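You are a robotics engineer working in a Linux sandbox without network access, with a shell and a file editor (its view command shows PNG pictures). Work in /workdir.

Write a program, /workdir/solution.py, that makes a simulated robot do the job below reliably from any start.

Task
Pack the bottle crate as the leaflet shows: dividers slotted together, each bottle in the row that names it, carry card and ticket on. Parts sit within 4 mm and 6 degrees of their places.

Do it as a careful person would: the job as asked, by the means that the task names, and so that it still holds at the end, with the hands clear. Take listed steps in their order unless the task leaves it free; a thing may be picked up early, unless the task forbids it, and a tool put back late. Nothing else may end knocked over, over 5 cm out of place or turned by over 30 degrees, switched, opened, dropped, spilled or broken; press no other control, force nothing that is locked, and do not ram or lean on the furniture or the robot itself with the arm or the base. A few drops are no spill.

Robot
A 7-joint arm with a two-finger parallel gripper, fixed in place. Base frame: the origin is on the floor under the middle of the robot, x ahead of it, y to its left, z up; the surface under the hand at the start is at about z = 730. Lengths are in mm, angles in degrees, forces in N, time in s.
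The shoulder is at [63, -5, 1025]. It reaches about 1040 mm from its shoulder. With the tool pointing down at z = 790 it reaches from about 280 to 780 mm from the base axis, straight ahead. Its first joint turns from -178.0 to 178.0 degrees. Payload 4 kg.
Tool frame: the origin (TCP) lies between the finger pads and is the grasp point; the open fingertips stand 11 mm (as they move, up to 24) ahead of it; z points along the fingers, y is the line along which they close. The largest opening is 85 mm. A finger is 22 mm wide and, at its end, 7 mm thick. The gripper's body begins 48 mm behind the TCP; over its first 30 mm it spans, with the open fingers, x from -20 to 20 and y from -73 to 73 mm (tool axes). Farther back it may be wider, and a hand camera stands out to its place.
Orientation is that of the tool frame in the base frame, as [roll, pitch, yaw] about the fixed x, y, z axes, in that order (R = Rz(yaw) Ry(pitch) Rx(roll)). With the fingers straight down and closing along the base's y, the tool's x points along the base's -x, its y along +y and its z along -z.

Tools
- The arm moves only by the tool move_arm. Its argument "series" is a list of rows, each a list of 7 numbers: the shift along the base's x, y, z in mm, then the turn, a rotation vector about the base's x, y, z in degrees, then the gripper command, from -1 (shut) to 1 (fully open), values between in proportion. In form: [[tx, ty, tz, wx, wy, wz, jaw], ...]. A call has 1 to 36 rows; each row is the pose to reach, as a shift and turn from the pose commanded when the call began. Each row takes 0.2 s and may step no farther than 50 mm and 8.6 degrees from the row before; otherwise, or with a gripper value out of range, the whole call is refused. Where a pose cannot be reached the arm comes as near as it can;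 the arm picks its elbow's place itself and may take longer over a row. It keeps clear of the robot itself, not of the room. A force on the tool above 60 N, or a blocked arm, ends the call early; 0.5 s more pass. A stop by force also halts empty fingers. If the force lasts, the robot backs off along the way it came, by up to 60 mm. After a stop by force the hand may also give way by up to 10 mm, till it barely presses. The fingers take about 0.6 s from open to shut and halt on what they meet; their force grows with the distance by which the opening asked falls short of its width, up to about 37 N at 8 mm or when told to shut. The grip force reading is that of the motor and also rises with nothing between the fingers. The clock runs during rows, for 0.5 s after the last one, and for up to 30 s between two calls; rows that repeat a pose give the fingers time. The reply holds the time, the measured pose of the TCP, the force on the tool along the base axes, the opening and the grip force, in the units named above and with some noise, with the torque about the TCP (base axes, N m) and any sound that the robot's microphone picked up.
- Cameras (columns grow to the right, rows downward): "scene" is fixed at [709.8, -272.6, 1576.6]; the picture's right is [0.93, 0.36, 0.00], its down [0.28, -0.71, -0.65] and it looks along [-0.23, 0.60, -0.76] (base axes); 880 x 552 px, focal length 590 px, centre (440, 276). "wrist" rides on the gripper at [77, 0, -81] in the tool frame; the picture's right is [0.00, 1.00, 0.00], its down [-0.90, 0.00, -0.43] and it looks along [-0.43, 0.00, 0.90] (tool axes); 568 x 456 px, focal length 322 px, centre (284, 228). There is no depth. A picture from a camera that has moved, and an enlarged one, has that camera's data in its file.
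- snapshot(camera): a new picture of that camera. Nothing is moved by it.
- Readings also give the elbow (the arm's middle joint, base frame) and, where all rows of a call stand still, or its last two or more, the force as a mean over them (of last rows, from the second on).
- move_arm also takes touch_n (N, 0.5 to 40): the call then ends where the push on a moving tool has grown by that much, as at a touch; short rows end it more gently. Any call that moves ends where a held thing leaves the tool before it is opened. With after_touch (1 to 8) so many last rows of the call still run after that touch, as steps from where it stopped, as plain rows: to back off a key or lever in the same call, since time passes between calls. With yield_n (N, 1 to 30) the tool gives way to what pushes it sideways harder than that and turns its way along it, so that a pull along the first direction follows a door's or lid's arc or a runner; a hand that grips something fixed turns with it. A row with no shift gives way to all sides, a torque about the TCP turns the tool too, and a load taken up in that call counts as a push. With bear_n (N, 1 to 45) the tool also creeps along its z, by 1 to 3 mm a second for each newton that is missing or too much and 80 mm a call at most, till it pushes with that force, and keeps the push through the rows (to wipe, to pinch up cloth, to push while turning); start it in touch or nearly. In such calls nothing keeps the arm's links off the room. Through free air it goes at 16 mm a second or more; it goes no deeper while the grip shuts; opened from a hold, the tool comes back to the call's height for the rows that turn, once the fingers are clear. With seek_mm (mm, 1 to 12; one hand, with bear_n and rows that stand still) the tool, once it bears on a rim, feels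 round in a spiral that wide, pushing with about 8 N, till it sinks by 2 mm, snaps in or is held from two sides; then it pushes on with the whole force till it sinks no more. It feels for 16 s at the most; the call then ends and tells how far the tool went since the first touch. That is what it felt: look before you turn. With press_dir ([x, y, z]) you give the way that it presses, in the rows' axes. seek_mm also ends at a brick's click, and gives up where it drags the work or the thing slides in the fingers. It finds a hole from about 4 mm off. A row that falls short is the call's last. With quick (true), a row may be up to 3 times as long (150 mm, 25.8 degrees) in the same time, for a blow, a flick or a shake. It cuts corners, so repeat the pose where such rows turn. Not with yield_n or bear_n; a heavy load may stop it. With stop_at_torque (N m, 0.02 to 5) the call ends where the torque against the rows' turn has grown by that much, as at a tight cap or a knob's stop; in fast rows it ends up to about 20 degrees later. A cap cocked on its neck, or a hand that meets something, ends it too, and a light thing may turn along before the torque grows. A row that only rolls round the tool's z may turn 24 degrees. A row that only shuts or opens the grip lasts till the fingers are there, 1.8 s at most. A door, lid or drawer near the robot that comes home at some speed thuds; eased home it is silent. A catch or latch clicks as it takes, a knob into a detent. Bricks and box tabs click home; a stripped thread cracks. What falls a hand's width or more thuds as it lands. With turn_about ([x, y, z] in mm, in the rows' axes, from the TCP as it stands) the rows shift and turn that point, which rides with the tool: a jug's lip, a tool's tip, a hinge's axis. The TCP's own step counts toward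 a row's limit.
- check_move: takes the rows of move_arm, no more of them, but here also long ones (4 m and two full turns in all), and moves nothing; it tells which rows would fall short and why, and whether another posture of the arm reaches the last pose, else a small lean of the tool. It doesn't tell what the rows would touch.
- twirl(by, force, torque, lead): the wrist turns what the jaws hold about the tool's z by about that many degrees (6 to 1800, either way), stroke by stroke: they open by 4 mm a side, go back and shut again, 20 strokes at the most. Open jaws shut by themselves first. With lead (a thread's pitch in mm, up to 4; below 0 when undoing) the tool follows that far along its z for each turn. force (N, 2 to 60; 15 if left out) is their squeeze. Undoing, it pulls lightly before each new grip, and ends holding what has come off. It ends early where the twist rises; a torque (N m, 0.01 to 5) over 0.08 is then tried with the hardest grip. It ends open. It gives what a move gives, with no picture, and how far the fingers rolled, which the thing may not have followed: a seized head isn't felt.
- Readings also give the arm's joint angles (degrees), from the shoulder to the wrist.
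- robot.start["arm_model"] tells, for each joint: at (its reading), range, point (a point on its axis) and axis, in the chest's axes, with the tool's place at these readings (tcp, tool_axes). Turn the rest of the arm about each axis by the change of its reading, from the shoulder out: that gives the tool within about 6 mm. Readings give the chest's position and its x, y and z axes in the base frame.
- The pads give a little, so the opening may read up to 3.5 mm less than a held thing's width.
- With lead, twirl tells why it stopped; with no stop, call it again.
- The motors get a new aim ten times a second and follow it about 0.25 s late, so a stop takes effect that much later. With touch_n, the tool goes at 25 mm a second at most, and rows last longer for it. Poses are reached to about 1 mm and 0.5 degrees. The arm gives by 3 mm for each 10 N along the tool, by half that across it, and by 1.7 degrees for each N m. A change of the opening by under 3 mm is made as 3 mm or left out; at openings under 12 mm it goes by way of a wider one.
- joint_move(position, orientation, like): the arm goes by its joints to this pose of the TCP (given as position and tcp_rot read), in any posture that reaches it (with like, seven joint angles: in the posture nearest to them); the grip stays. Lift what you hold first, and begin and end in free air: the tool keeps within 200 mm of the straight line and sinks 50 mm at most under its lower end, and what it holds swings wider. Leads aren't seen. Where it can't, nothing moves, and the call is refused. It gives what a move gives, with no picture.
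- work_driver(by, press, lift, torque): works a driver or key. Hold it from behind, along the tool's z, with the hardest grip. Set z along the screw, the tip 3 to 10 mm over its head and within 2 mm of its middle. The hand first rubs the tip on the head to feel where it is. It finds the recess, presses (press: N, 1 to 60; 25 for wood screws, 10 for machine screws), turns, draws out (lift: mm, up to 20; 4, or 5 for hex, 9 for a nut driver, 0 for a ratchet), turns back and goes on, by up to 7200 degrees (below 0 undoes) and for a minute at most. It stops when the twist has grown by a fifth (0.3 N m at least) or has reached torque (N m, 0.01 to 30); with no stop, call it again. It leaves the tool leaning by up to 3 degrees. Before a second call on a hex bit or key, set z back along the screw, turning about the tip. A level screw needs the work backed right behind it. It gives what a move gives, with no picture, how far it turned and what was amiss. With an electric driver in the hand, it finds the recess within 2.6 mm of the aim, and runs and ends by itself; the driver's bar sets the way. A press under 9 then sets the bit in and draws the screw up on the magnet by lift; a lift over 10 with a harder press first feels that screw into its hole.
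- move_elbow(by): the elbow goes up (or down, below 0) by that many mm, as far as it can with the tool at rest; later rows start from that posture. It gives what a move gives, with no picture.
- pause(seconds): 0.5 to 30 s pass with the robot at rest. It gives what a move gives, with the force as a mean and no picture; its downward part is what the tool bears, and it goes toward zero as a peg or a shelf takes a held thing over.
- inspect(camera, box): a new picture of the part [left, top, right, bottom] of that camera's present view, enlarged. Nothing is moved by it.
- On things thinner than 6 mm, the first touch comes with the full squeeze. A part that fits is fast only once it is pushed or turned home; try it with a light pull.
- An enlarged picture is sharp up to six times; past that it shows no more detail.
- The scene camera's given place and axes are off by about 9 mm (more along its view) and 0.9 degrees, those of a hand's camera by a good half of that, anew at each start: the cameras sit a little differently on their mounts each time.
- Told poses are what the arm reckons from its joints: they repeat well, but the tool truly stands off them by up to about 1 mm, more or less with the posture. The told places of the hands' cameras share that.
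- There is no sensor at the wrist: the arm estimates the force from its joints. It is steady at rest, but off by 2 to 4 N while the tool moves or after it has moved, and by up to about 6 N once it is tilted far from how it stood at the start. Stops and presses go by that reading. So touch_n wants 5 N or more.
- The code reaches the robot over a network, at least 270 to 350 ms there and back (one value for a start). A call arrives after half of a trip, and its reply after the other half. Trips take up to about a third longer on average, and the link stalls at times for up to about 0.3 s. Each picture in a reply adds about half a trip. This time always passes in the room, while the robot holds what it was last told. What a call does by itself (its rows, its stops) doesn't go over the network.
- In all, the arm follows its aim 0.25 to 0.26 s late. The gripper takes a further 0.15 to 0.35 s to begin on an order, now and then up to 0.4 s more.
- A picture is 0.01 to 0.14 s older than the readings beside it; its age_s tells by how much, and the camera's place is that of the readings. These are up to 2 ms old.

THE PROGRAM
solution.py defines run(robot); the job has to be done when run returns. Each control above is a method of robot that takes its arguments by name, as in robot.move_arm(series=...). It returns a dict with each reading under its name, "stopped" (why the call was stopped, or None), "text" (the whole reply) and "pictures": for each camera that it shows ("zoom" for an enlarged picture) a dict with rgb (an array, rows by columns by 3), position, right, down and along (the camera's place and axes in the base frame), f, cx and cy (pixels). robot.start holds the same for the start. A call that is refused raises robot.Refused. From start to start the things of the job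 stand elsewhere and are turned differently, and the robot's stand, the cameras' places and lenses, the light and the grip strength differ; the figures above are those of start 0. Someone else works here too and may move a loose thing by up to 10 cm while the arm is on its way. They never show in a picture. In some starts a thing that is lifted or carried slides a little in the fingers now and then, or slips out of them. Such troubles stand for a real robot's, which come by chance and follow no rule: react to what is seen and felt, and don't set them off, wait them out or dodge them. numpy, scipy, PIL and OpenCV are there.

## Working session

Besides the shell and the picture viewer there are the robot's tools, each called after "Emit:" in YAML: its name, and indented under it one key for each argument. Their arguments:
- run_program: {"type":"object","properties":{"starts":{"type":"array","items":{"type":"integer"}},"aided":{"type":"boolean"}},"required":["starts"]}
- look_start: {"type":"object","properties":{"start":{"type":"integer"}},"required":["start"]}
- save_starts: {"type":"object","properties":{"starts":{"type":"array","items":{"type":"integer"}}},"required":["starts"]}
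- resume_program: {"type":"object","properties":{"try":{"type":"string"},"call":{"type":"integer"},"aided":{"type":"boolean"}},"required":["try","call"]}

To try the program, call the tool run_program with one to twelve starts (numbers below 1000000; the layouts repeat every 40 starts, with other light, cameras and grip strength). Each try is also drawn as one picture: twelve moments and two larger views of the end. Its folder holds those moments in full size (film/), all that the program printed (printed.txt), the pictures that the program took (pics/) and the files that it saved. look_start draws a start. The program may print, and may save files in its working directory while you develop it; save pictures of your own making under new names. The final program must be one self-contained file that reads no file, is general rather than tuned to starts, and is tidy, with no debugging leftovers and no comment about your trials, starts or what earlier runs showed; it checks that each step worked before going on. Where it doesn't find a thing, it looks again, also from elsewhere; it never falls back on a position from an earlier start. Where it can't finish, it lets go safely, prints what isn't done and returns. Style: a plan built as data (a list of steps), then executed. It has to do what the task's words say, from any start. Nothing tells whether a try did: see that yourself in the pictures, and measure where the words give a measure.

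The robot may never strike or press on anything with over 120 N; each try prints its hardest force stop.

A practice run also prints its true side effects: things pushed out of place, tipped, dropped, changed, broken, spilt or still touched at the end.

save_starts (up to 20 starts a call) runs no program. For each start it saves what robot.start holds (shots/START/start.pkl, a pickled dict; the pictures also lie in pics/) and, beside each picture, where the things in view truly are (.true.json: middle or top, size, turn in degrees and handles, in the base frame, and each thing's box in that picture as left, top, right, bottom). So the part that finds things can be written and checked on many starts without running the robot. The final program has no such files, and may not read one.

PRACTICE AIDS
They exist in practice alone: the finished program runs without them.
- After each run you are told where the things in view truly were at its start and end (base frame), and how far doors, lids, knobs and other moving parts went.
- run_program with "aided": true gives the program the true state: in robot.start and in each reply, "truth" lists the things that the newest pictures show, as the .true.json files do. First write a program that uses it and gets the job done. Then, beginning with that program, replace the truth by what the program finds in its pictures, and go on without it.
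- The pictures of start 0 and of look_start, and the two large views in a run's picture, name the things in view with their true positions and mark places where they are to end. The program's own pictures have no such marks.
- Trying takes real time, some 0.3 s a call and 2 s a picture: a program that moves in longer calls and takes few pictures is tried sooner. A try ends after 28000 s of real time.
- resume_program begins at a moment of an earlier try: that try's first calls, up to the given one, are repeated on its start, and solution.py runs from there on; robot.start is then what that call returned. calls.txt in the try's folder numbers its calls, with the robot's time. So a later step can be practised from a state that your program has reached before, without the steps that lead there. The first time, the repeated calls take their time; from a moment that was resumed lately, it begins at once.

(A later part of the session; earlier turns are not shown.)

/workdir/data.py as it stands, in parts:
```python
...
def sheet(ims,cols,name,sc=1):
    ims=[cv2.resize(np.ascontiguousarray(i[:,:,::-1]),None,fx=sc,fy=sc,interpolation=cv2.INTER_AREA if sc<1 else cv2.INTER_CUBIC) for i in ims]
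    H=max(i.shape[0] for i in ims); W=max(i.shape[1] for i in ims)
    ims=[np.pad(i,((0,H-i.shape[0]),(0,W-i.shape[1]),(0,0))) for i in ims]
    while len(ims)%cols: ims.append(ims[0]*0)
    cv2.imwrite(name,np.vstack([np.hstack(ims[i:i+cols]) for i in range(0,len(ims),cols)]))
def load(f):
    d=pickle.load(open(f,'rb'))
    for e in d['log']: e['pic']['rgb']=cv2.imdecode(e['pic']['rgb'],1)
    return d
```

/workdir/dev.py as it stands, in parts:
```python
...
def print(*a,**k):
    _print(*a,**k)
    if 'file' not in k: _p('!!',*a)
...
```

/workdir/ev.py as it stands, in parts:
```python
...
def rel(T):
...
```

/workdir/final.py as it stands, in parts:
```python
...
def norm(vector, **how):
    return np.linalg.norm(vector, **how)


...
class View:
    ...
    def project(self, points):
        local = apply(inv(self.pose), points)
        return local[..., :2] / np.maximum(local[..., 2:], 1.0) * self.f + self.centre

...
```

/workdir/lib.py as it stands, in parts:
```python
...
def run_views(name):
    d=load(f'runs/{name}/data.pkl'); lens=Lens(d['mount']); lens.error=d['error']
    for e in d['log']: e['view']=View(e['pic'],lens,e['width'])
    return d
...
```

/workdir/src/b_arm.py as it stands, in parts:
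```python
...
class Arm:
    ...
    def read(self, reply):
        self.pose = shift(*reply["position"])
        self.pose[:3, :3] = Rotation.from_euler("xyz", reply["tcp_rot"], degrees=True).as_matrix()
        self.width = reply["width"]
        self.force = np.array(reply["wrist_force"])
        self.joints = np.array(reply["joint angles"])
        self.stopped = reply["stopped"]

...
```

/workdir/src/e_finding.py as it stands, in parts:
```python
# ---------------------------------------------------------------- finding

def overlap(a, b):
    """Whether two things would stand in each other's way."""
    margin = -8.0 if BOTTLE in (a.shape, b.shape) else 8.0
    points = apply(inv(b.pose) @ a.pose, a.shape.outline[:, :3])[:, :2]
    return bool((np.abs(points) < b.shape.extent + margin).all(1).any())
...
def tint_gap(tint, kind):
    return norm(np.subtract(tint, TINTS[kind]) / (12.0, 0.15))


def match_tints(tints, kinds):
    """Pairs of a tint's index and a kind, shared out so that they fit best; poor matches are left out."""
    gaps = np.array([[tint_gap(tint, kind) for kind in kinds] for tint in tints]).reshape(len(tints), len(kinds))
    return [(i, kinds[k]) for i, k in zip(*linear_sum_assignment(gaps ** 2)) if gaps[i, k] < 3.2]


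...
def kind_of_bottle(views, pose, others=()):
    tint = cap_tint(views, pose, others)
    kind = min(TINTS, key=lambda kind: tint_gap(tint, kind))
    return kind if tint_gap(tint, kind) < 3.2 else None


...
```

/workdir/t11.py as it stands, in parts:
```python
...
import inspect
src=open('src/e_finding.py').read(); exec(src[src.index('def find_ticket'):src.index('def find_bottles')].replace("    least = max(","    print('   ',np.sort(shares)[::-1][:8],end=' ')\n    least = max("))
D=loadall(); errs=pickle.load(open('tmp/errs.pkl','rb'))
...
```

```bash
cd /workdir && python ev.py 020; grep -n "short divider lean" runs/020_start42/log.txt; awk '/short divider lean/{n++} n>=3' runs/020_start42/log.txt | head -60 | cut -c1-200
```

```text
020_start41 15 worst b20:0.5,-2.1,0 b00:0.8,-1.4,0 b12:-0.5,-1.1,0 L+1:0.0,-1.1,0 tilt 0 yaw 0.0 rows True card [[0.0, -0.2]]
020_start42 5 worst S+1:3.5,0.3,125 L-1:-1.0,-0.8,0 S-1:-0.7,-1.0,0 L+1:-0.4,-0.3,0 tilt 2 yaw 0.0 rows True card []
020_start43 15 worst S+1:1.3,1.2,0 b12:0.5,1.3,0 L-1:1.0,0.8,0 ticket:-0.8,0.9,0 tilt 0 yaw 0.0 rows True card [[0.9, -0.0]]
020_start44 15 worst b12:0.7,1.8,0 b20:-0.2,-1.6,0 ticket:-1.3,-0.5,0 S+1:-0.8,-1.0,0 tilt 0 yaw 0.0 rows True card [[-0.7, 0.6]]
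020_start46 15 worst b10:1.3,-1.2,0 b01:1.6,0.6,0 b00:1.1,1.0,0 card:1.1,0.5,0 tilt 0 yaw 0.0 rows True card [[1.1, 0.5]]
020_start47 15 worst b11:-1.0,1.6,0 S+1:0.0,-1.4,0 b02:1.0,0.6,0 b01:1.0,0.6,0 tilt 0 yaw 0.0 rows True card [[0.0, -0.4]]
020_start48 15 worst b00:2.6,0.2,0 b11:1.5,-0.9,0 b12:1.4,0.2,0 b21:1.1,0.8,0 tilt 0 yaw 0.0 rows True card [[-0.3, 0.1]]
020_start49 15 worst b21:1.1,-1.5,-0 b12:0.1,-1.6,-0 b20:0.7,-1.4,-0 b00:0.8,-0.9,-0 tilt 0 yaw 1.0 rows True card [[0.6, -0.8]]
020_start50 15 worst b12:1.2,-0.3,0 b21:0.2,1.2,0 b00:0.7,-0.9,0 b01:-1.0,-0.6,0 tilt 0 yaw 0.0 rows True card [[0.4, 0.6]]
020_start53 15 worst b11:-2.9,0.6,0 S-1:-2.0,-0.4,0 S+1:-1.9,-0.3,0 card:-1.8,0.4,0 tilt 0 yaw 0.0 rows True card [[-1.8, 0.4]]
020_start54 15 worst card:-2.1,1.0,0 S+1:-1.6,-0.7,0 b20:-1.3,-0.7,0 b01:-0.6,-1.2,0 tilt 0 yaw 1.0 rows True card [[-1.1, 0.9], [-2.1, 1.0]]
020_start57 15 worst b12:-2.6,-0.0,0 b20:0.0,1.7,0 b21:-1.0,1.3,0 b01:-1.0,1.2,0 tilt 0 yaw 1.0 rows True card [[-1.4, -0.2], [-1.0, 2.8], [-2.0, 2.9], [-1.4, -0.2]]
24:[71 172s] short divider lean 0 strain 0 joints [ 30.  30. -35. 102.  21.  54.  56.]
33:[89 207s] short divider lean 0 strain 0 joints [ 46.  29. -10.  98.   6.  53. -19.]
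42:[107 242s] short divider lean 0 strain 0 joints [ 51.  30. -12.  95.   7.  55. -25.]
[107 242s] short divider lean 0 strain 0 joints [ 51.  30. -12.  95.   7.  55. -25.]
[111 248s]    take short divider sup 0.96 e 0.90 n 190 d [-0.1 -0.5  0. ] [ 0.   0.  -0.2] truth[0.  0.8 0. ] yaw 0.0 tilt 0
[111 248s]    rival 0.77
[113 251s]    take short divider sup 0.98 e 0.92 n 97 d [0.2 0.1 0. ] [ 0.  0. -0.] truth[-0.1  0.8  0. ] yaw 0.0 tilt 0
[114 254s]    feel short 0.1 [-0.1 -1.  -1.1] 20.2
[120 264s]    check_crate crate sup 0.85 e 0.80 n 545 d [-0.   0.2  0. ] [ 0.   0.  -0.1] truth[-0.3  0.1  0. ] yaw -0.1 tilt 0
[122 272s]    stop: stopped in row 15: the force on the tool changed by as much as was ask [-0.5 -0.5  0.5] 2.9
[122 272s]    feel short 16.2 [-0.5 -0.5  0.5] 2.9
[125 276s]    check_crate crate sup 0.85 e 0.77 n 547 d [-0.1 -0.3  0. ] [0. 0. 0.] truth[-0.3  0.4  0. ] yaw -0.1 tilt 0
[127 284s]    stop: stopped in row 15: the force on the tool changed by as much as was ask [-0.8 -1.1  0.2] 2.9
[127 284s]    feel short 16.0 [-0.8 -1.1  0.2] 2.9
[130 287s]    check_crate crate sup 0.84 e 0.79 n 545 d [-0.3  0.2  0. ] [0. 0. 0.] truth[-0.   0.2  0. ] yaw -0.1 tilt 0
[132 296s]    stop: stopped in row 15: the force on the tool changed by as much as was ask [-1.  -1.2  0.3] 2.9
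[132 296s]    feel short 16.0 [-1.  -1.2  0.3] 2.9
[135 299s]    check_crate crate sup 0.78 e 0.79 n 568 d [0.7 1.7 0. ] [0.  0.  0.5] truth[-0.2 -0.8  0. ] yaw 0.3 tilt 0
[137 307s]    stop: stopped in row 15: the force on the tool changed by as much as was ask [ 0.1 -0.8  2.2] 2.9
[137 307s]    feel short 16.0 [ 0.1 -0.8  2.2] 2.9
[140 311s]    check_crate crate sup 0.83 e 0.85 n 546 d [ 0.1 -1.2  0. ] [ 0.   0.  -0.4] truth[-0.2  0.4  0. ] yaw -0.3 tilt 0
[142 319s]    stop: stopped in row 15: the force on the tool changed by as much as was ask [ 0.3 -0.7  0.7] 2.9
[142 319s]    feel short 16.2 [ 0.3 -0.7  0.7] 2.9
[145 322s]    check_crate crate sup 0.82 e 0.84 n 545 d [-0.2 -0.1  0. ] [0. 0. 0.] truth[-0.   0.5  0. ] yaw -0.3 tilt 0
[147 329s]    stop: stopped in row 11: the force on the tool changed by as much as was ask [-0.2 -0.8  0.3] 2.9
[147 329s]    feel short 48.3 [-0.2 -0.8  0.3] 2.9
[147 329s] !! short divider: it does not go in
[150 341s]    stop: stopped in row 13: the force on the tool changed by as much as was ask [ 0.1 -0.7 -1.2] 2.9
[150 341s]    feel short 35.9 [ 0.1 -0.7 -1.2] 2.9
[168 366s]    check_crate crate sup 0.00 e 0.00 n 0 d [-0.  0.  0.] [ 0.  0. -0.] truth[0.3 0.7 0. ] yaw -0.3 tilt 0
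[175 385s]    shown_in_place short divider sup 0.12 e 0.06 n 264 d [ 0.  -2.5  0. ] [0.  0.  0.4] 
[175 385s] tints oliv:104/0.55 vine:5/0.78 rose:-11/0.41 vine:5/0.71 rose:-11/0.42 oliv:104/0.56 oliv:104/0.56 vine:5/0.76 date:44/0.84 date:43/0.85 rose:-12/0.41 date:43/0.84
[175 385s] stock crate(329,363) olive(601,156) vineg(546,99) rose (487,42) vineg(717,152) rose (484,159) olive(597,272) olive(548,-17) vineg(428,102) date (657,212) date (604,39) rose (541,216) date (
[175 385s] !! short divider: it was not found
[191 418s]    check_crate crate sup 0.00 e 0.00 n 0 d [-0. -0.  0.] [0. 0. 0.] truth[-0.   0.7  0. ] yaw -0.3 tilt 0
[198 437s]    shown_in_place short divider sup 0.13 e 0.07 n 264 d [-0.  -2.3  0. ] [ 0.   0.  -0.3] 
[198 437s] tints oliv:104/0.56 vine:5/0.72 vine:5/0.78 vine:5/0.76 rose:-11/0.42 oliv:104/0.56 rose:-11/0.41 date:44/0.84 oliv:104/0.56 date:43/0.85 rose:-11/0.41 date:43/0.84
[198 437s] stock crate(329,364) olive(601,156) vineg(717,152) vineg(546,100) vineg(428,102) rose (484,159) olive(548,-17) rose (487,43) date (657,212) olive(597,272) date (604,39) rose (541,216) date 
[198 437s] !! short divider: it was not found
[214 471s]    check_crate crate sup 0.00 e 0.00 n 0 d [-0. -0.  0.] [0. 0. 0.] truth[-0.   0.7  0. ] yaw -0.4 tilt 0
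[221 490s]    shown_in_place short divider sup 0.13 e 0.06 n 264 d [ 0.  -1.9  0. ] [0.  0.  0.3] 
[221 490s] tints oliv:104/0.56 vine:5/0.72 vine:5/0.78 rose:-11/0.42 rose:-11/0.42 oliv:104/0.56 vine:5/0.77 oliv:104/0.56 date:43/0.85 date:44/0.84 rose:-11/0.42 date:43/0.84
[221 490s] stock crate(329,364) olive(601,156) vineg(717,153) vineg(545,100) rose (484,159) rose (487,43) olive(597,272) vineg(428,102) olive(548,-17) date (604,40) date (657,212) rose (542,216) date 
[221 490s] !! short divider: it was not found
[237 525s]    check_crate crate sup 0.00 e 0.00 n 0 d [-0.  0.  0.] [ 0.  0. -0.] truth[-0.   0.7  0. ] yaw -0.3 tilt 0
[244 543s]    shown_in_place short divider sup 0.13 e 0.06 n 264 d [-0. -1.  0.] [0.  0.  1.3] 
[244 543s] tints oliv:104/0.55 vine:5/0.77 vine:5/0.71 oliv:104/0.56 rose:-11/0.41 rose:-11/0.41 vine:5/0.76 oliv:104/0.56 date:43/0.83 date:43/0.84 rose:-11/0.41 date:43/0.84
[244 543s] stock crate(329,363) olive(601,156) vineg(544,99) vineg(717,152) olive(548,-17) rose (488,43) rose (484,159) vineg(428,102) olive(597,272) date (657,212) date (604,39) rose (542,216) date (
[244 543s] !! short divider: it was not found
[244 543s] !! Giving up: it was not found. Not done: short divider, olive oil, olive oil, olive oil, vinegar, vinegar, vinegar, date syrup, date syrup, date syrup, rose water, rose water, rose water, 
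[244 543s] end cpu 98 lowest elbow 1226.9
```

```bash
cd /workdir && awk '/ticket lean/{n++} n>=1' runs/020_start53/log.txt | head -70 | cut -c1-170; grep -B3 -A8 "!! date" runs/020_start57/log.txt | cut -c1-200
```

```text
[382 820s] ticket lean 20 strain 0 joints [ 14.  39. -61.  94.  37.  69. -26.]
[386 827s]    take ticket sup 0.95 e 1.00 n 83 d [-0.   0.7  0. ] [0.  0.  0.3] truth[-1.  -1.2  0. ] yaw -0.4 tilt 0
[388 830s]    take ticket sup 0.98 e 1.00 n 43 d [-0.4  0.2  0. ] [0.  0.  0.2] truth[-0.6 -1.4  0. ] yaw -0.7 tilt 0
[389 832s]    feel short 0.0 [0.1 1.1 3.1] 20.8
[395 842s]    check_crate crate sup 0.90 e 1.00 n 97 d [0.9 0.1 0. ] [ 0.  0. -0.] truth[1.8 0.7 0. ] yaw 0.2 tilt 0
[398 846s]    check_crate crate sup 0.74 e 0.91 n 94 d [-0.3  0.4  0. ] [ 0.  0. -0.] truth[2.1 0.4 0. ] yaw 0.2 tilt 0
[400 848s]    check_crate crate sup 0.85 e 1.00 n 79 d [-0.1  0.2  0. ] [0.  0.  0.2] truth[2.2 0.2 0. ] yaw 0.0 tilt 0
[402 853s]    stop: stopped in row 11: the force on the tool changed by as much as was ask [-0.8  0.   1.8] 2.0
[402 853s]    feel short 4.0 [-0.8  0.   1.8] 2.0
[411 873s]    check_crate crate sup 0.83 e 0.85 n 144 d [ 0.1 -0.6  0. ] [ 0.   0.  -0.2] truth[2.1 0.8 0. ] yaw 0.2 tilt 0
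[411 873s]    blue 0.6
[411 873s]    blue 0.0
[413 875s]    check_crate crate sup 0.84 e 0.85 n 144 d [0.  0.1 0. ] [ 0.   0.  -0.1] truth[2.1 0.7 0. ] yaw 0.3 tilt 0
[413 875s]    blue 0.58
[413 875s]    blue 0.0
[413 875s] !! ticket: it is not seen in its place
[432 913s]    check_crate crate sup 0.85 e 0.91 n 144 d [ 1.2 -0.8  0. ] [ 0.   0.  -0.1] truth[2.  0.6 0. ] yaw 0.2 tilt 0
[434 915s]    check_crate crate sup 0.86 e 0.89 n 145 d [0.1 0.  0. ] [0. 0. 0.] truth[1.9 0.6 0. ] yaw 0.2 tilt 0
[434 915s]    blue 0.61
[434 915s]    blue 0.0
[434 915s] tints 
[434 915s] stock crate(343,349)
[435 915s]    shown_in_place carry card sup 0.81 e 0.75 n 48 d [0.  1.1 0. ] [0. 0. 0.] truth[ 0.9 -1.1  0. ] yaw 0.2 tilt 0
[444 938s]    check_crate crate sup 0.90 e 0.89 n 143 d [ 1.  -0.7  0. ] [ 0.   0.  -0.2] truth[2.1 0.8 0. ] yaw 0.2 tilt 0
[444 938s]    shown_in_place carry card sup 1.00 e 1.00 n 492 d [0.7 1.  0. ] [0.  0.  0.2] truth[ 0.5 -1.3  0. ] yaw 0.0 tilt 0
[444 938s] !! The crate is packed.
[444 938s] end cpu 81 lowest elbow 1108.9
[263 582s]    feel short -0.6 [ 0.6 -0.8  1.3] 40.2
[265 585s]    see_hold bottle sup 0.92 e 0.97 n 91 d [ 0.1 -0.4  1.1] [ 0.  0. -0.] truth[-1.1 -1.7 -1.2] yaw -85.2 tilt 1
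[267 589s]    stop: stopped in row 4: the held thing left the tool; the commanded pose is  [-0.1 -3.  -0.8] 0.0
[267 589s] !! date syrup: stopped in row 4: the held thing left the tool; the commanded pose is now the measured one
[284 614s]    check_crate crate sup 0.00 e 0.00 n 0 d [0. 0. 0.] [0. 0. 0.] truth[ 1.6 -0.1  0. ] yaw -0.2 tilt 0
[291 636s]    shown_in_place bottle sup 0.44 e 0.62 n 166 d [-3.1 -4.9  0. ] [ 0.  0. -0.] 
[291 636s] tints rose:-8/0.31 date:47/0.76 rose:-8/0.31 date:48/0.72 rose:-8/0.32 date:48/0.75
[291 636s] stock crate(458,123) rose (405,-79) date (485,-248) rose (485,-79) date (565,-163) rose (325,-164) date (408,-241) carry(518,434) ticke(314,332)
[291 636s] date syrup lean 0 strain 0 joints [ 24.  20.  27.  95. -20.  72. 115.]
[294 655s]    take bottle sup 1.00 e 1.00 n 91 d [-0.2  1.7  0. ] [ 0.  0. -0.] truth[ 1.6 -1.1  0. ] yaw 45.0 tilt 0
[296 657s]    take bottle sup 1.00 e 1.00 n 90 d [0.  0.3 0. ] [ 0.  0. -0.] truth[ 1.6 -1.4  0. ] yaw 45.0 tilt 0
[297 660s]    feel short -0.1 [-1.  -1.1  1.2] 39.9
```

```bash
cd /workdir && sed -n 1,42p runs/020_start42/log.txt | cut -c1-170; cat data.py | head -30; python - <<'E'
from lib import *
from ev import rel
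d=run_views('020_start42')
for e in d['log']:
    if 100<=e['call']<=160:
        print(e['call'],e['tag'][-30:],{k:(v[0].round(1).tolist(),v[1],v[2]) for k,v in (rel(e['truth']) or {}).items()})
E
```

```text
[26 48s] calib 1 [ 0.4 -1.  -4.2] [0.35, -0.22, -0.16] truth[ 0.3 -0.4  0. ] yaw -0.3 tilt 0
[26 48s] calib 2 [ 0.7 -1.3 -4.2] [0.3, -0.27, -0.16] truth[ 0.3 -0.4  0. ] yaw -0.3 tilt 0
[29 58s] tints oliv:89/0.54 vine:11/0.68 date:51/0.78 rose:-9/0.33
[29 58s] tints rose:-12/0.39 rose:-11/0.41 rose:-11/0.41 oliv:104/0.56 vine:5/0.76 oliv:104/0.55 vine:5/0.78 oliv:104/0.56 vine:5/0.71 date:44/0.84 date:43/0.84 date:44/0
[35 92s] stock crate(328,363) rose (541,216) rose (484,159) rose (487,42) olive(597,272) vineg(427,102) olive(601,156) vineg(544,99) olive(547,-18) vineg(717,153) date (6
[35 92s] long divider lean 0 strain 0 joints [ 54.  41. -53.  73.  22.  77.  68.]
[39 112s]    take long divider sup 0.82 e 0.84 n 226 d [ 0.2 -0.2  0. ] [ 0.   0.  -0.1] truth[-0. -0.  0.] yaw -0.0 tilt 0
[39 112s]    rival 0.66
[41 114s]    take long divider sup 0.87 e 0.83 n 100 d [ 5.5 -0.3  0. ] [0. 0. 0.] truth[-5.6  0.2  0. ] yaw -0.0 tilt 0
[42 117s]    feel short -0.1 [ 0.3 -0.8  1.3] 20.2
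[48 127s]    check_crate crate sup 0.89 e 0.82 n 404 d [0. 0. 0.] [ 0.  0. -0.] truth[-0.4  0.4  0. ] yaw -0.2 tilt 0
[50 135s]    feel short 1.9 [ 1.1 -1.7  4.5] 2.9
[53 140s]    check_crate crate sup 0.93 e 0.88 n 393 d [-0.  -0.2  0. ] [ 0.  0. -0.] truth[ 0.4 -0.1  0. ] yaw -0.2 tilt 0
[53 140s]    shown_in_place long divider sup 0.94 e 1.00 n 98 d [-0.   0.4  0. ] [0.  0.  0.1] truth[ 0.1 -0.8  0. ] yaw -0.4 tilt 0
[53 140s] long divider lean 0 strain 0 joints [ 30.  36. -35.  93.  23.  59.  58.]
[57 145s]    take long divider sup 0.98 e 1.00 n 228 d [ 0.4 -0.4  0. ] [0.  0.  0.1] truth[-0.3 -0.   0. ] yaw -0.1 tilt 0
[57 145s]    rival 0.8
[59 147s]    take long divider sup 1.00 e 1.00 n 100 d [4.3 0.1 0. ] [ 0.  0. -0.] truth[-4.5 -0.1  0. ] yaw -0.1 tilt 0
[60 150s]    feel short -0.4 [ 0.1 -1.1  0.2] 20.2
[66 160s]    check_crate crate sup 0.91 e 0.84 n 432 d [0.1 0.3 0. ] [ 0.  0. -0.] truth[ 0.3 -0.3  0. ] yaw -0.2 tilt 0
[68 168s]    feel short 2.1 [ 0.6 -1.8  3.6] 2.9
[71 172s]    check_crate crate sup 0.83 e 0.68 n 411 d [-0.2 -0.   0. ] [ 0.  0. -0.] truth[-0.2  0.3  0. ] yaw -0.2 tilt 0
[71 172s]    shown_in_place long divider sup 0.77 e 1.00 n 104 d [-0.  1.  0.] [0.  0.  0.2] truth[-0.7 -0.7  0. ] yaw -0.4 tilt 0
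[71 172s] short divider lean 0 strain 0 joints [ 30.  30. -35. 102.  21.  54.  56.]
[75 178s]    take short divider sup 0.96 e 0.91 n 175 d [0.  0.1 0. ] [ 0.   0.  -0.3] truth[0.3 0.6 0. ] yaw 0.1 tilt 0
[75 178s]    rival 0.73
[77 180s]    take short divider sup 0.95 e 0.79 n 97 d [-0.3 -0.   0. ] [0.  0.  0.1] truth[0.7 0.6 0. ] yaw 0.0 tilt 0
[78 183s]    feel short 0.1 [-0.1 -0.8  1.2] 20.2
[84 194s]    check_crate crate sup 0.90 e 0.82 n 484 d [0.  0.1 0. ] [ 0.   0.  -0.1] truth[-0.3  0.2  0. ] yaw -0.1 tilt 0
[86 203s]    feel short 2.2 [-0.4 -2.5  3.7] 2.9
[89 207s]    check_crate crate sup 0.86 e 0.79 n 461 d [ 0.1 -0.   0. ] [0. 0. 0.] truth[-0.4  0.3  0. ] yaw -0.1 tilt 0
[89 207s]    shown_in_place short divider sup 0.68 e 0.71 n 84 d [ 0.  -0.5  0. ] [0. 0. 0.] truth[0.1 1.2 0. ] yaw -0.1 tilt 0
[89 207s] short divider lean 0 strain 0 joints [ 46.  29. -10.  98.   6.  53. -19.]
[93 213s]    take short divider sup 0.97 e 0.94 n 189 d [ 0.  -0.8  0. ] [ 0.   0.  -0.1] truth[0.1 0.9 0. ] yaw -0.1 tilt 0
[93 213s]    rival 0.87
[95 216s]    take short divider sup 0.99 e 0.96 n 97 d [-0.4 -0.2  0. ] [ 0.  0. -0.] truth[0.4 1.1 0. ] yaw -0.0 tilt 0
[96 219s]    feel short -0.3 [ 0.4 -0.6  1. ] 20.2
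[102 229s]    check_crate crate sup 0.86 e 0.81 n 515 d [-0.2 -0.2  0. ] [0.  0.  0.1] truth[-0.2  0.5  0. ] yaw -0.2 tilt 0
[104 238s]    feel short 1.8 [-0.4 -1.   3.8] 2.9
[107 242s]    check_crate crate sup 0.89 e 0.84 n 476 d [0.1 0.1 0. ] [ 0.  0. -0.] truth[-0.3  0.3  0. ] yaw -0.2 tilt 0
[107 242s]    shown_in_place short divider sup 0.67 e 0.65 n 84 d [ 0.  -0.5  0. ] [0.  0.  0.5] truth[0.2 0.9 0. ] yaw 0.3 tilt 0
[107 242s] short divider lean 0 strain 0 joints [ 51.  30. -12.  95.   7.  55. -25.]
import pickle,glob,cv2,numpy as np
def loadall():
    out={}
    for f in sorted(glob.glob('runs/00[78]_start*/data.pkl')):
        d=pickle.load(open(f,'rb'))
        for e in d['log']: e['pic']['rgb']=cv2.imdecode(e['pic']['rgb'],1)
        out[int(f.split('start')[1].split('/')[0])]=d
    return out
def sheet(ims,cols,name,sc=1):
    ims=[cv2.resize(np.ascontiguousarray(i[:,:,::-1]),None,fx=sc,fy=sc,interpolation=cv2.INTER_AREA if sc<1 else cv2.INTER_CUBIC) for i in ims]
    H=max(i.shape[0] for i in ims); W=max(i.shape[1] for i in ims)
    ims=[np.pad(i,((0,H-i.shape[0]),(0,W-i.shape[1]),(0,0))) for i in ims]
    while len(ims)%cols: ims.append(ims[0]*0)
    cv2.imwrite(name,np.vstack([np.hstack(ims[i:i+cols]) for i in range(0,len(ims),cols)]))
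def load(f):
    d=pickle.load(open(f,'rb'))
    for e in d['log']: e['pic']['rgb']=cv2.imdecode(e['pic']['rgb'],1)
    return d
102 start/line_up {'S+0': ([-0.4, -0.2, 0.0], 0, 0.0), 'S-1': ([0.6, 0.5, 139.0], 0, 0.0), 'L+1': ([0.2, 0.4, 0.0], 0, 0.0), 'L-1': ([-0.3, -0.0, 0.0], 0, 0.0)}
107 start/find_placed {'S+0': ([-0.4, -0.2, 0.0], 0, 0.0), 'S-1': ([-0.0, -0.3, 0.0], 0, 1.0), 'L+1': ([-0.4, -0.3, 0.0], 0, 0.0), 'L-1': ([-0.3, -0.0, 0.0], 0, 0.0)}
109 start/take {'S+0': ([-0.4, -0.2, 0.0], 0, 0.0), 'S-1': ([-0.0, -0.3, 0.0], 0, 1.0), 'L+1': ([-0.4, -0.3, 0.0], 0, 0.0), 'L-1': ([-0.3, -0.0, 0.0], 0, 0.0)}
111 start/take {'S+0': ([-0.4, -0.2, 0.0], 0, 0.0), 'S-1': ([-0.0, -0.3, 0.0], 0, 1.0), 'L+1': ([-0.4, -0.3, 0.0], 0, 0.0), 'L-1': ([-0.3, -0.0, 0.0], 0, 0.0)}
113 start/take {'S+0': ([-0.4, -0.2, 0.0], 0, 0.0), 'S-1': ([-0.0, -0.3, 0.0], 0, 1.0), 'L+1': ([-0.4, -0.3, 0.0], 0, 0.0), 'L-1': ([-0.3, -0.0, 0.0], 0, 0.0)}
116 start/take {'S+0': ([-0.4, -0.2, 0.0], 0, 0.0), 'S-1': ([-0.0, -0.3, 0.0], 0, 1.0), 'L+1': ([-0.4, -0.3, 0.0], 0, 0.0), 'L-1': ([-0.3, -0.0, 0.0], 0, 0.0)}
120 start/line_up {'S+0': ([-0.4, -0.2, 0.0], 0, 0.0), 'S-1': ([-0.0, -0.3, 0.0], 0, 1.0), 'S+1': ([0.7, 0.0, 125.0], 1, 1.0), 'L+1': ([-0.4, -0.3, 0.0], 0, 0.0), 'L-1': ([-0.3, -0.0, 0.0], 0, 0.0)}
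125 start/line_up {'S+0': ([-0.4, -0.2, 0.0], 0, 0.0), 'S-1': ([-0.0, -0.3, 0.0], 0, 1.0), 'S+1': ([-0.0, 0.7, 124.0], 1, 0.0), 'L+1': ([-0.4, -0.3, 0.0], 0, 0.0), 'L-1': ([-0.3, -0.0, 0.0], 0, 0.0)}
130 start/line_up {'S+0': ([-0.4, -0.2, 0.0], 0, 0.0), 'S-1': ([-0.0, -0.3, 0.0], 0, 1.0), 'S+1': ([-0.2, 2.1, 125.0], 0, 0.0), 'L+1': ([-0.4, -0.3, 0.0], 0, 0.0), 'L-1': ([0.4, -0.7, 0.0], 0, 0.0)}
135 start/line_up {'S+0': ([-0.4, 1.2, 0.0], 1, 0.0), 'S-1': ([0.0, 0.6, 0.0], 1, 0.0), 'S+1': ([-0.4, -3.8, 125.0], 0, -1.0), 'L+1': ([-0.0, 1.1, 0.0], 0, 0.0), 'L-1': ([-0.8, 1.4, 0.0], 0, 0.0)}
140 start/line_up {'S+0': ([0.4, -0.8, 0.0], 0, 0.0), 'S-1': ([0.7, -0.9, 0.0], 0, 1.0), 'S+1': ([-1.6, 2.0, 125.0], 0, 1.0), 'L+1': ([0.4, -1.0, 0.0], 0, 0.0), 'L-1': ([0.4, -0.7, 0.0], 0, 0.0)}
145 start/line_up {'S+0': ([-0.4, -0.2, 0.0], 1, 0.0), 'S-1': ([-0.7, -1.0, 0.0], 1, 0.0), 'S+1': ([3.5, 0.3, 125.0], 2, 0.0), 'L+1': ([-1.2, 0.3, 0.0], 0, 0.0), 'L-1': ([-1.0, -0.8, 0.0], 0, 0.0)}
155 start/survey {'S+0': ([-0.4, -0.2, 0.0], 1, 0.0), 'S-1': ([-0.7, -1.0, 0.0], 1, 0.0), 'L+1': ([-0.4, -0.3, 0.0], 0, 0.0), 'L-1': ([-1.0, -0.8, 0.0], 0, 0.0)}
157 start/survey {'S+0': ([-0.4, -0.2, 0.0], 1, 0.0), 'S-1': ([-0.7, -1.0, 0.0], 1, 0.0), 'L+1': ([-0.4, -0.3, 0.0], 0, 0.0), 'L-1': ([-1.0, -0.8, 0.0], 0, 0.0)}
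159 start/survey {'S+0': ([-0.4, -0.2, 0.0], 1, 0.0), 'S-1': ([-0.7, -1.0, 0.0], 1, 0.0), 'L+1': ([-0.4, -0.3, 0.0], 0, 0.0), 'L-1': ([-1.0, -0.8, 0.0], 0, 0.0)}
```

```bash
cd /workdir && for r in runs/019* runs/020*; do echo -n "$r: "; grep "  blue" $r/log.txt | awk '{printf "%s ",$NF}'; echo -n " | shorts: "; grep "feel short" $r/log.txt | awk '$5>3.2{printf "%s ",$5}'; echo; done
```

```text
runs/019_start0: 0.73 0.0 0.72 0.0  | shorts: 3.8 
runs/019_start11: 0.78 0.0 0.77 0.0  | shorts: 5.7 3.5 4.2 
runs/019_start12: 0.86 0.0 0.86 0.0  | shorts: 9.4 4.3 4.0 7.0 4.1 
runs/019_start13: 0.81 0.0 0.82 0.0  | shorts: 4.7 
runs/019_start15: 0.83 0.0 0.83 0.0  | shorts: 4.4 
runs/019_start16:  | shorts: 9.2 3.5 
runs/019_start18: 0.95 0.0 0.95 0.0  | shorts: 4.4 
runs/019_start19: 0.93 0.0 0.94 0.0  | shorts: 3.9 
runs/019_start2: 0.0 0.0 0.0 0.0 0.0 0.0 0.0 0.0  | shorts: 6.1 6.1 6.5 6.3 6.5 
runs/019_start5: 0.94 0.0 0.94 0.0  | shorts: 4.2 6.8 6.9 10.4 10.2 7.0 12.1 13.2 7.0 
runs/020_start41: 0.9 0.0 0.9 0.0  | shorts: 3.8 
runs/020_start42:  | shorts: 16.2 16.0 16.0 16.0 16.2 48.3 35.9 
runs/020_start43: 0.95 0.0 0.95 0.0  | shorts: 7.1 4.4 
runs/020_start44: 0.92 0.0 0.92 0.0  | shorts: 3.4 
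runs/020_start46: 0.94 0.0 0.94 0.0  | shorts: 4.5 
runs/020_start47: 0.95 0.0 0.95 0.0  | shorts: 5.0 
runs/020_start48: 0.95 0.0 0.95 0.0  | shorts: 3.4 
runs/020_start49: 0.89 0.0 0.91 0.0  | shorts: 3.9 
runs/020_start50: 0.87 0.0 0.9 0.0  | shorts: 4.5 
runs/020_start53: 0.6 0.0 0.58 0.0 0.61 0.0  | shorts: 7.9 4.5 4.0 
runs/020_start54: 0.94 0.0 0.95 0.0  | shorts: 3.8 
runs/020_start57: 0.92 0.0 0.9 0.0  | shorts: 6.9 6.4 6.0 10.8 8.6 9.4 11.8 12.9 6.1 
```

```bash
cd /workdir && python - <<'E'
from lib import *
d=run_views('020_start42')
ims=[]
for e in d['log']:
    if e['call'] in (111,): ims.append(e['view'].rgb)
v=[e for e in d['log'] if 'survey' in e['tag'] and 150<e['call']<170]
t=[t for e in v for t in e['truth'] if 'short' in t['name'] and t['centre'][0]<100][0]; print(t)
best=min(v,key=lambda e:norm(e['view'].project(np.array([t['centre']]))[0]-e['view'].centre))
u=best['view'].project(np.array([t['centre']]))[0].astype(int)
ims.append(cv2.resize(best['view'].rgb[max(u[1]-90,0):u[1]+90,max(u[0]-110,0):u[0]+110],None,fx=2.5,fy=2.5,interpolation=cv2.INTER_CUBIC))
sheet(ims,2,'tmp/a.png')
E
```

```text
{'name': 'short divider', 'centre': [5.0, 509.0, 751.0], 'size': [145.0, 3.0, 66.0], 'yaw': -47.0, 'tilt': 90, 'foot_top_z': [750.0, 753.0]}
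```

View /workdir/tmp/a.png

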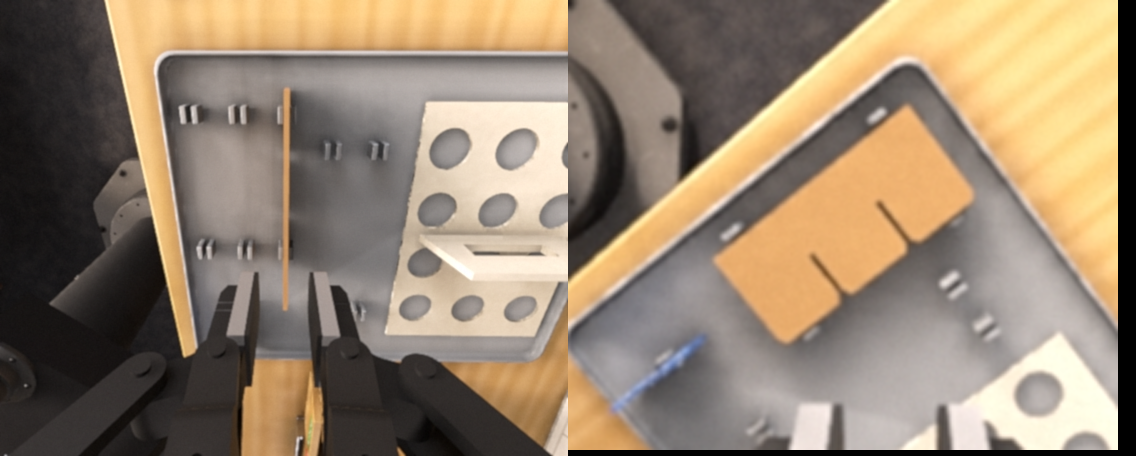

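```bash
cd /workdir && cat > t21.py <<'E'
import glob,pickle,numpy as np,sys
for r in sorted(sum([glob.glob(f'runs/{a}*') for a in sys.argv[1:]],[])):
    d=pickle.load(open(r+'/data.pkl','rb'))
    seen=[]; out=[]
    for e in [dict(truth=d['truth'],call=0)]+d['log']:
        for t in e['truth'] or []:
            if t['foot_top_z'][0] not in (734,730) or (t['name']=='round ticket' and e['call']>300): continue
            c=np.array(t['centre'])
            if not any(n==t['name'] and np.linalg.norm(c-p)<3.5 for n,p in seen):
                if sum(n==t['name'] for n,p in seen)>={'short divider':3,'long divider':2}.get(t['name'],3 if 'small' in t['name'] else 1): out.append((e['call'],t['name'][:12],c[:2].tolist()))
                seen.append((t['name'],c))
    if out: print(r,out)
E
python t21.py 013 014 019 020; head -6 runs/019_start18/log.txt | cut -c1-400
```

```text
[26 50s] calib 1 [ 4.   3.3 -5.2] [-0.77, -0.31, -0.01] truth[ 0.2 -0.   0. ] yaw 0.5 tilt 0
[26 50s] calib 2 [ 4.   3.2 -5.2] [-0.77, -0.3, -0.03] truth[ 0.2 -0.   0. ] yaw 0.5 tilt 0
[29 59s] tints oliv:106/0.53 vine:6/0.73 date:50/0.71 rose:-18/0.31
[29 59s] tints oliv:104/0.57 vine:5/0.81 rose:-10/0.43 rose:-10/0.42 rose:-11/0.43 vine:5/0.80 date:43/0.87 oliv:105/0.59 ?:104/0.61 ?:180/0.00 date:42/0.88 vine:6/0.81
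[35 91s] stock crate(452,401) olive(668,343) vineg(498,173) rose (555,230) rose (612,286) rose (559,113) vineg(615,169) date (675,109) olive(619,53) date (729,282) vineg(789,222) carry(277,681) long (181,579) long (204,604) short(78,536) short(101,560) short(125,585) ticke(203,464)
[35 91s] long divider lean 0 strain 0 joints [ 60.  43. -33.  60.  12.  80.  76.]
```

```bash
cd /workdir && python - <<'E'
p='src/e_finding.py'; s=open(p).read()
s=s.replace('''    return [(i, kinds[k]) for i, k in zip(*linear_sum_assignment(gaps ** 2)) if gaps[i, k] < 3.2]''',
'''    pairs = zip(*linear_sum_assignment(np.minimum(gaps, TINT_LEEWAY) ** 2))
    return [(i, kinds[k]) for i, k in pairs if gaps[i, k] < TINT_LEEWAY]''')
s=s.replace("tint_gap(tint, kind) < 3.2 else","tint_gap(tint, kind) < TINT_LEEWAY else")
s=s.replace('''# ---------------------------------------------------------------- finding

''','''# ---------------------------------------------------------------- finding

TINT_LEEWAY = 3.2        # the largest tint_gap between a colour and the kind that it is taken for


''')
open(p,'w').write(s)
E
cat > t22.py <<'E'
from lib import *
d=run_views('019_start16')
S=[e for e in d['log'] if 'survey' in e['tag'] and e['call']>251]
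groups=[S[i:i+7] for i in range(0,len(S),7)]
print([[e['call'] for e in g] for g in groups])
T=[t for e in S for t in e['truth'] if t['tilt']>20]; print(T[0],T[-1])
g=groups[0]; c=np.array([T[0]['centre']])
ims=[]
for e in g:
    v=e['view']; u=v.project(c)[0].astype(int)
    if (u>20).all() and (u<v.size-20).all():
        im=np.pad(v.rgb,((90,90),(110,110),(0,0)))[u[1]:u[1]+180,u[0]:u[0]+220]; ims.append(im)
sheet(ims,3,'tmp/a.png',1.7)
E
python t22.py
```

```text
[[255, 257, 259, 261, 263, 265, 267], [288, 290, 292, 294, 296, 298, 300], [327, 329, 331, 333, 335, 337, 339], [350, 352, 354, 356, 358, 360, 362], [373, 375, 377, 379, 381, 383, 385], [396, 398, 400, 402, 404, 406, 408]]
{'name': 'small date syrup bottle', 'centre': [537.0, 130.0, 756.0], 'size': [44.0, 44.0, 117.0], 'yaw': 0.0, 'tilt': 90, 'foot_top_z': [725.0, 786.0]} {'name': 'small date syrup bottle', 'centre': [537.0, 130.0, 756.0], 'size': [44.0, 44.0, 117.0], 'yaw': 0.0, 'tilt': 90, 'foot_top_z': [725.0, 786.0]}
```

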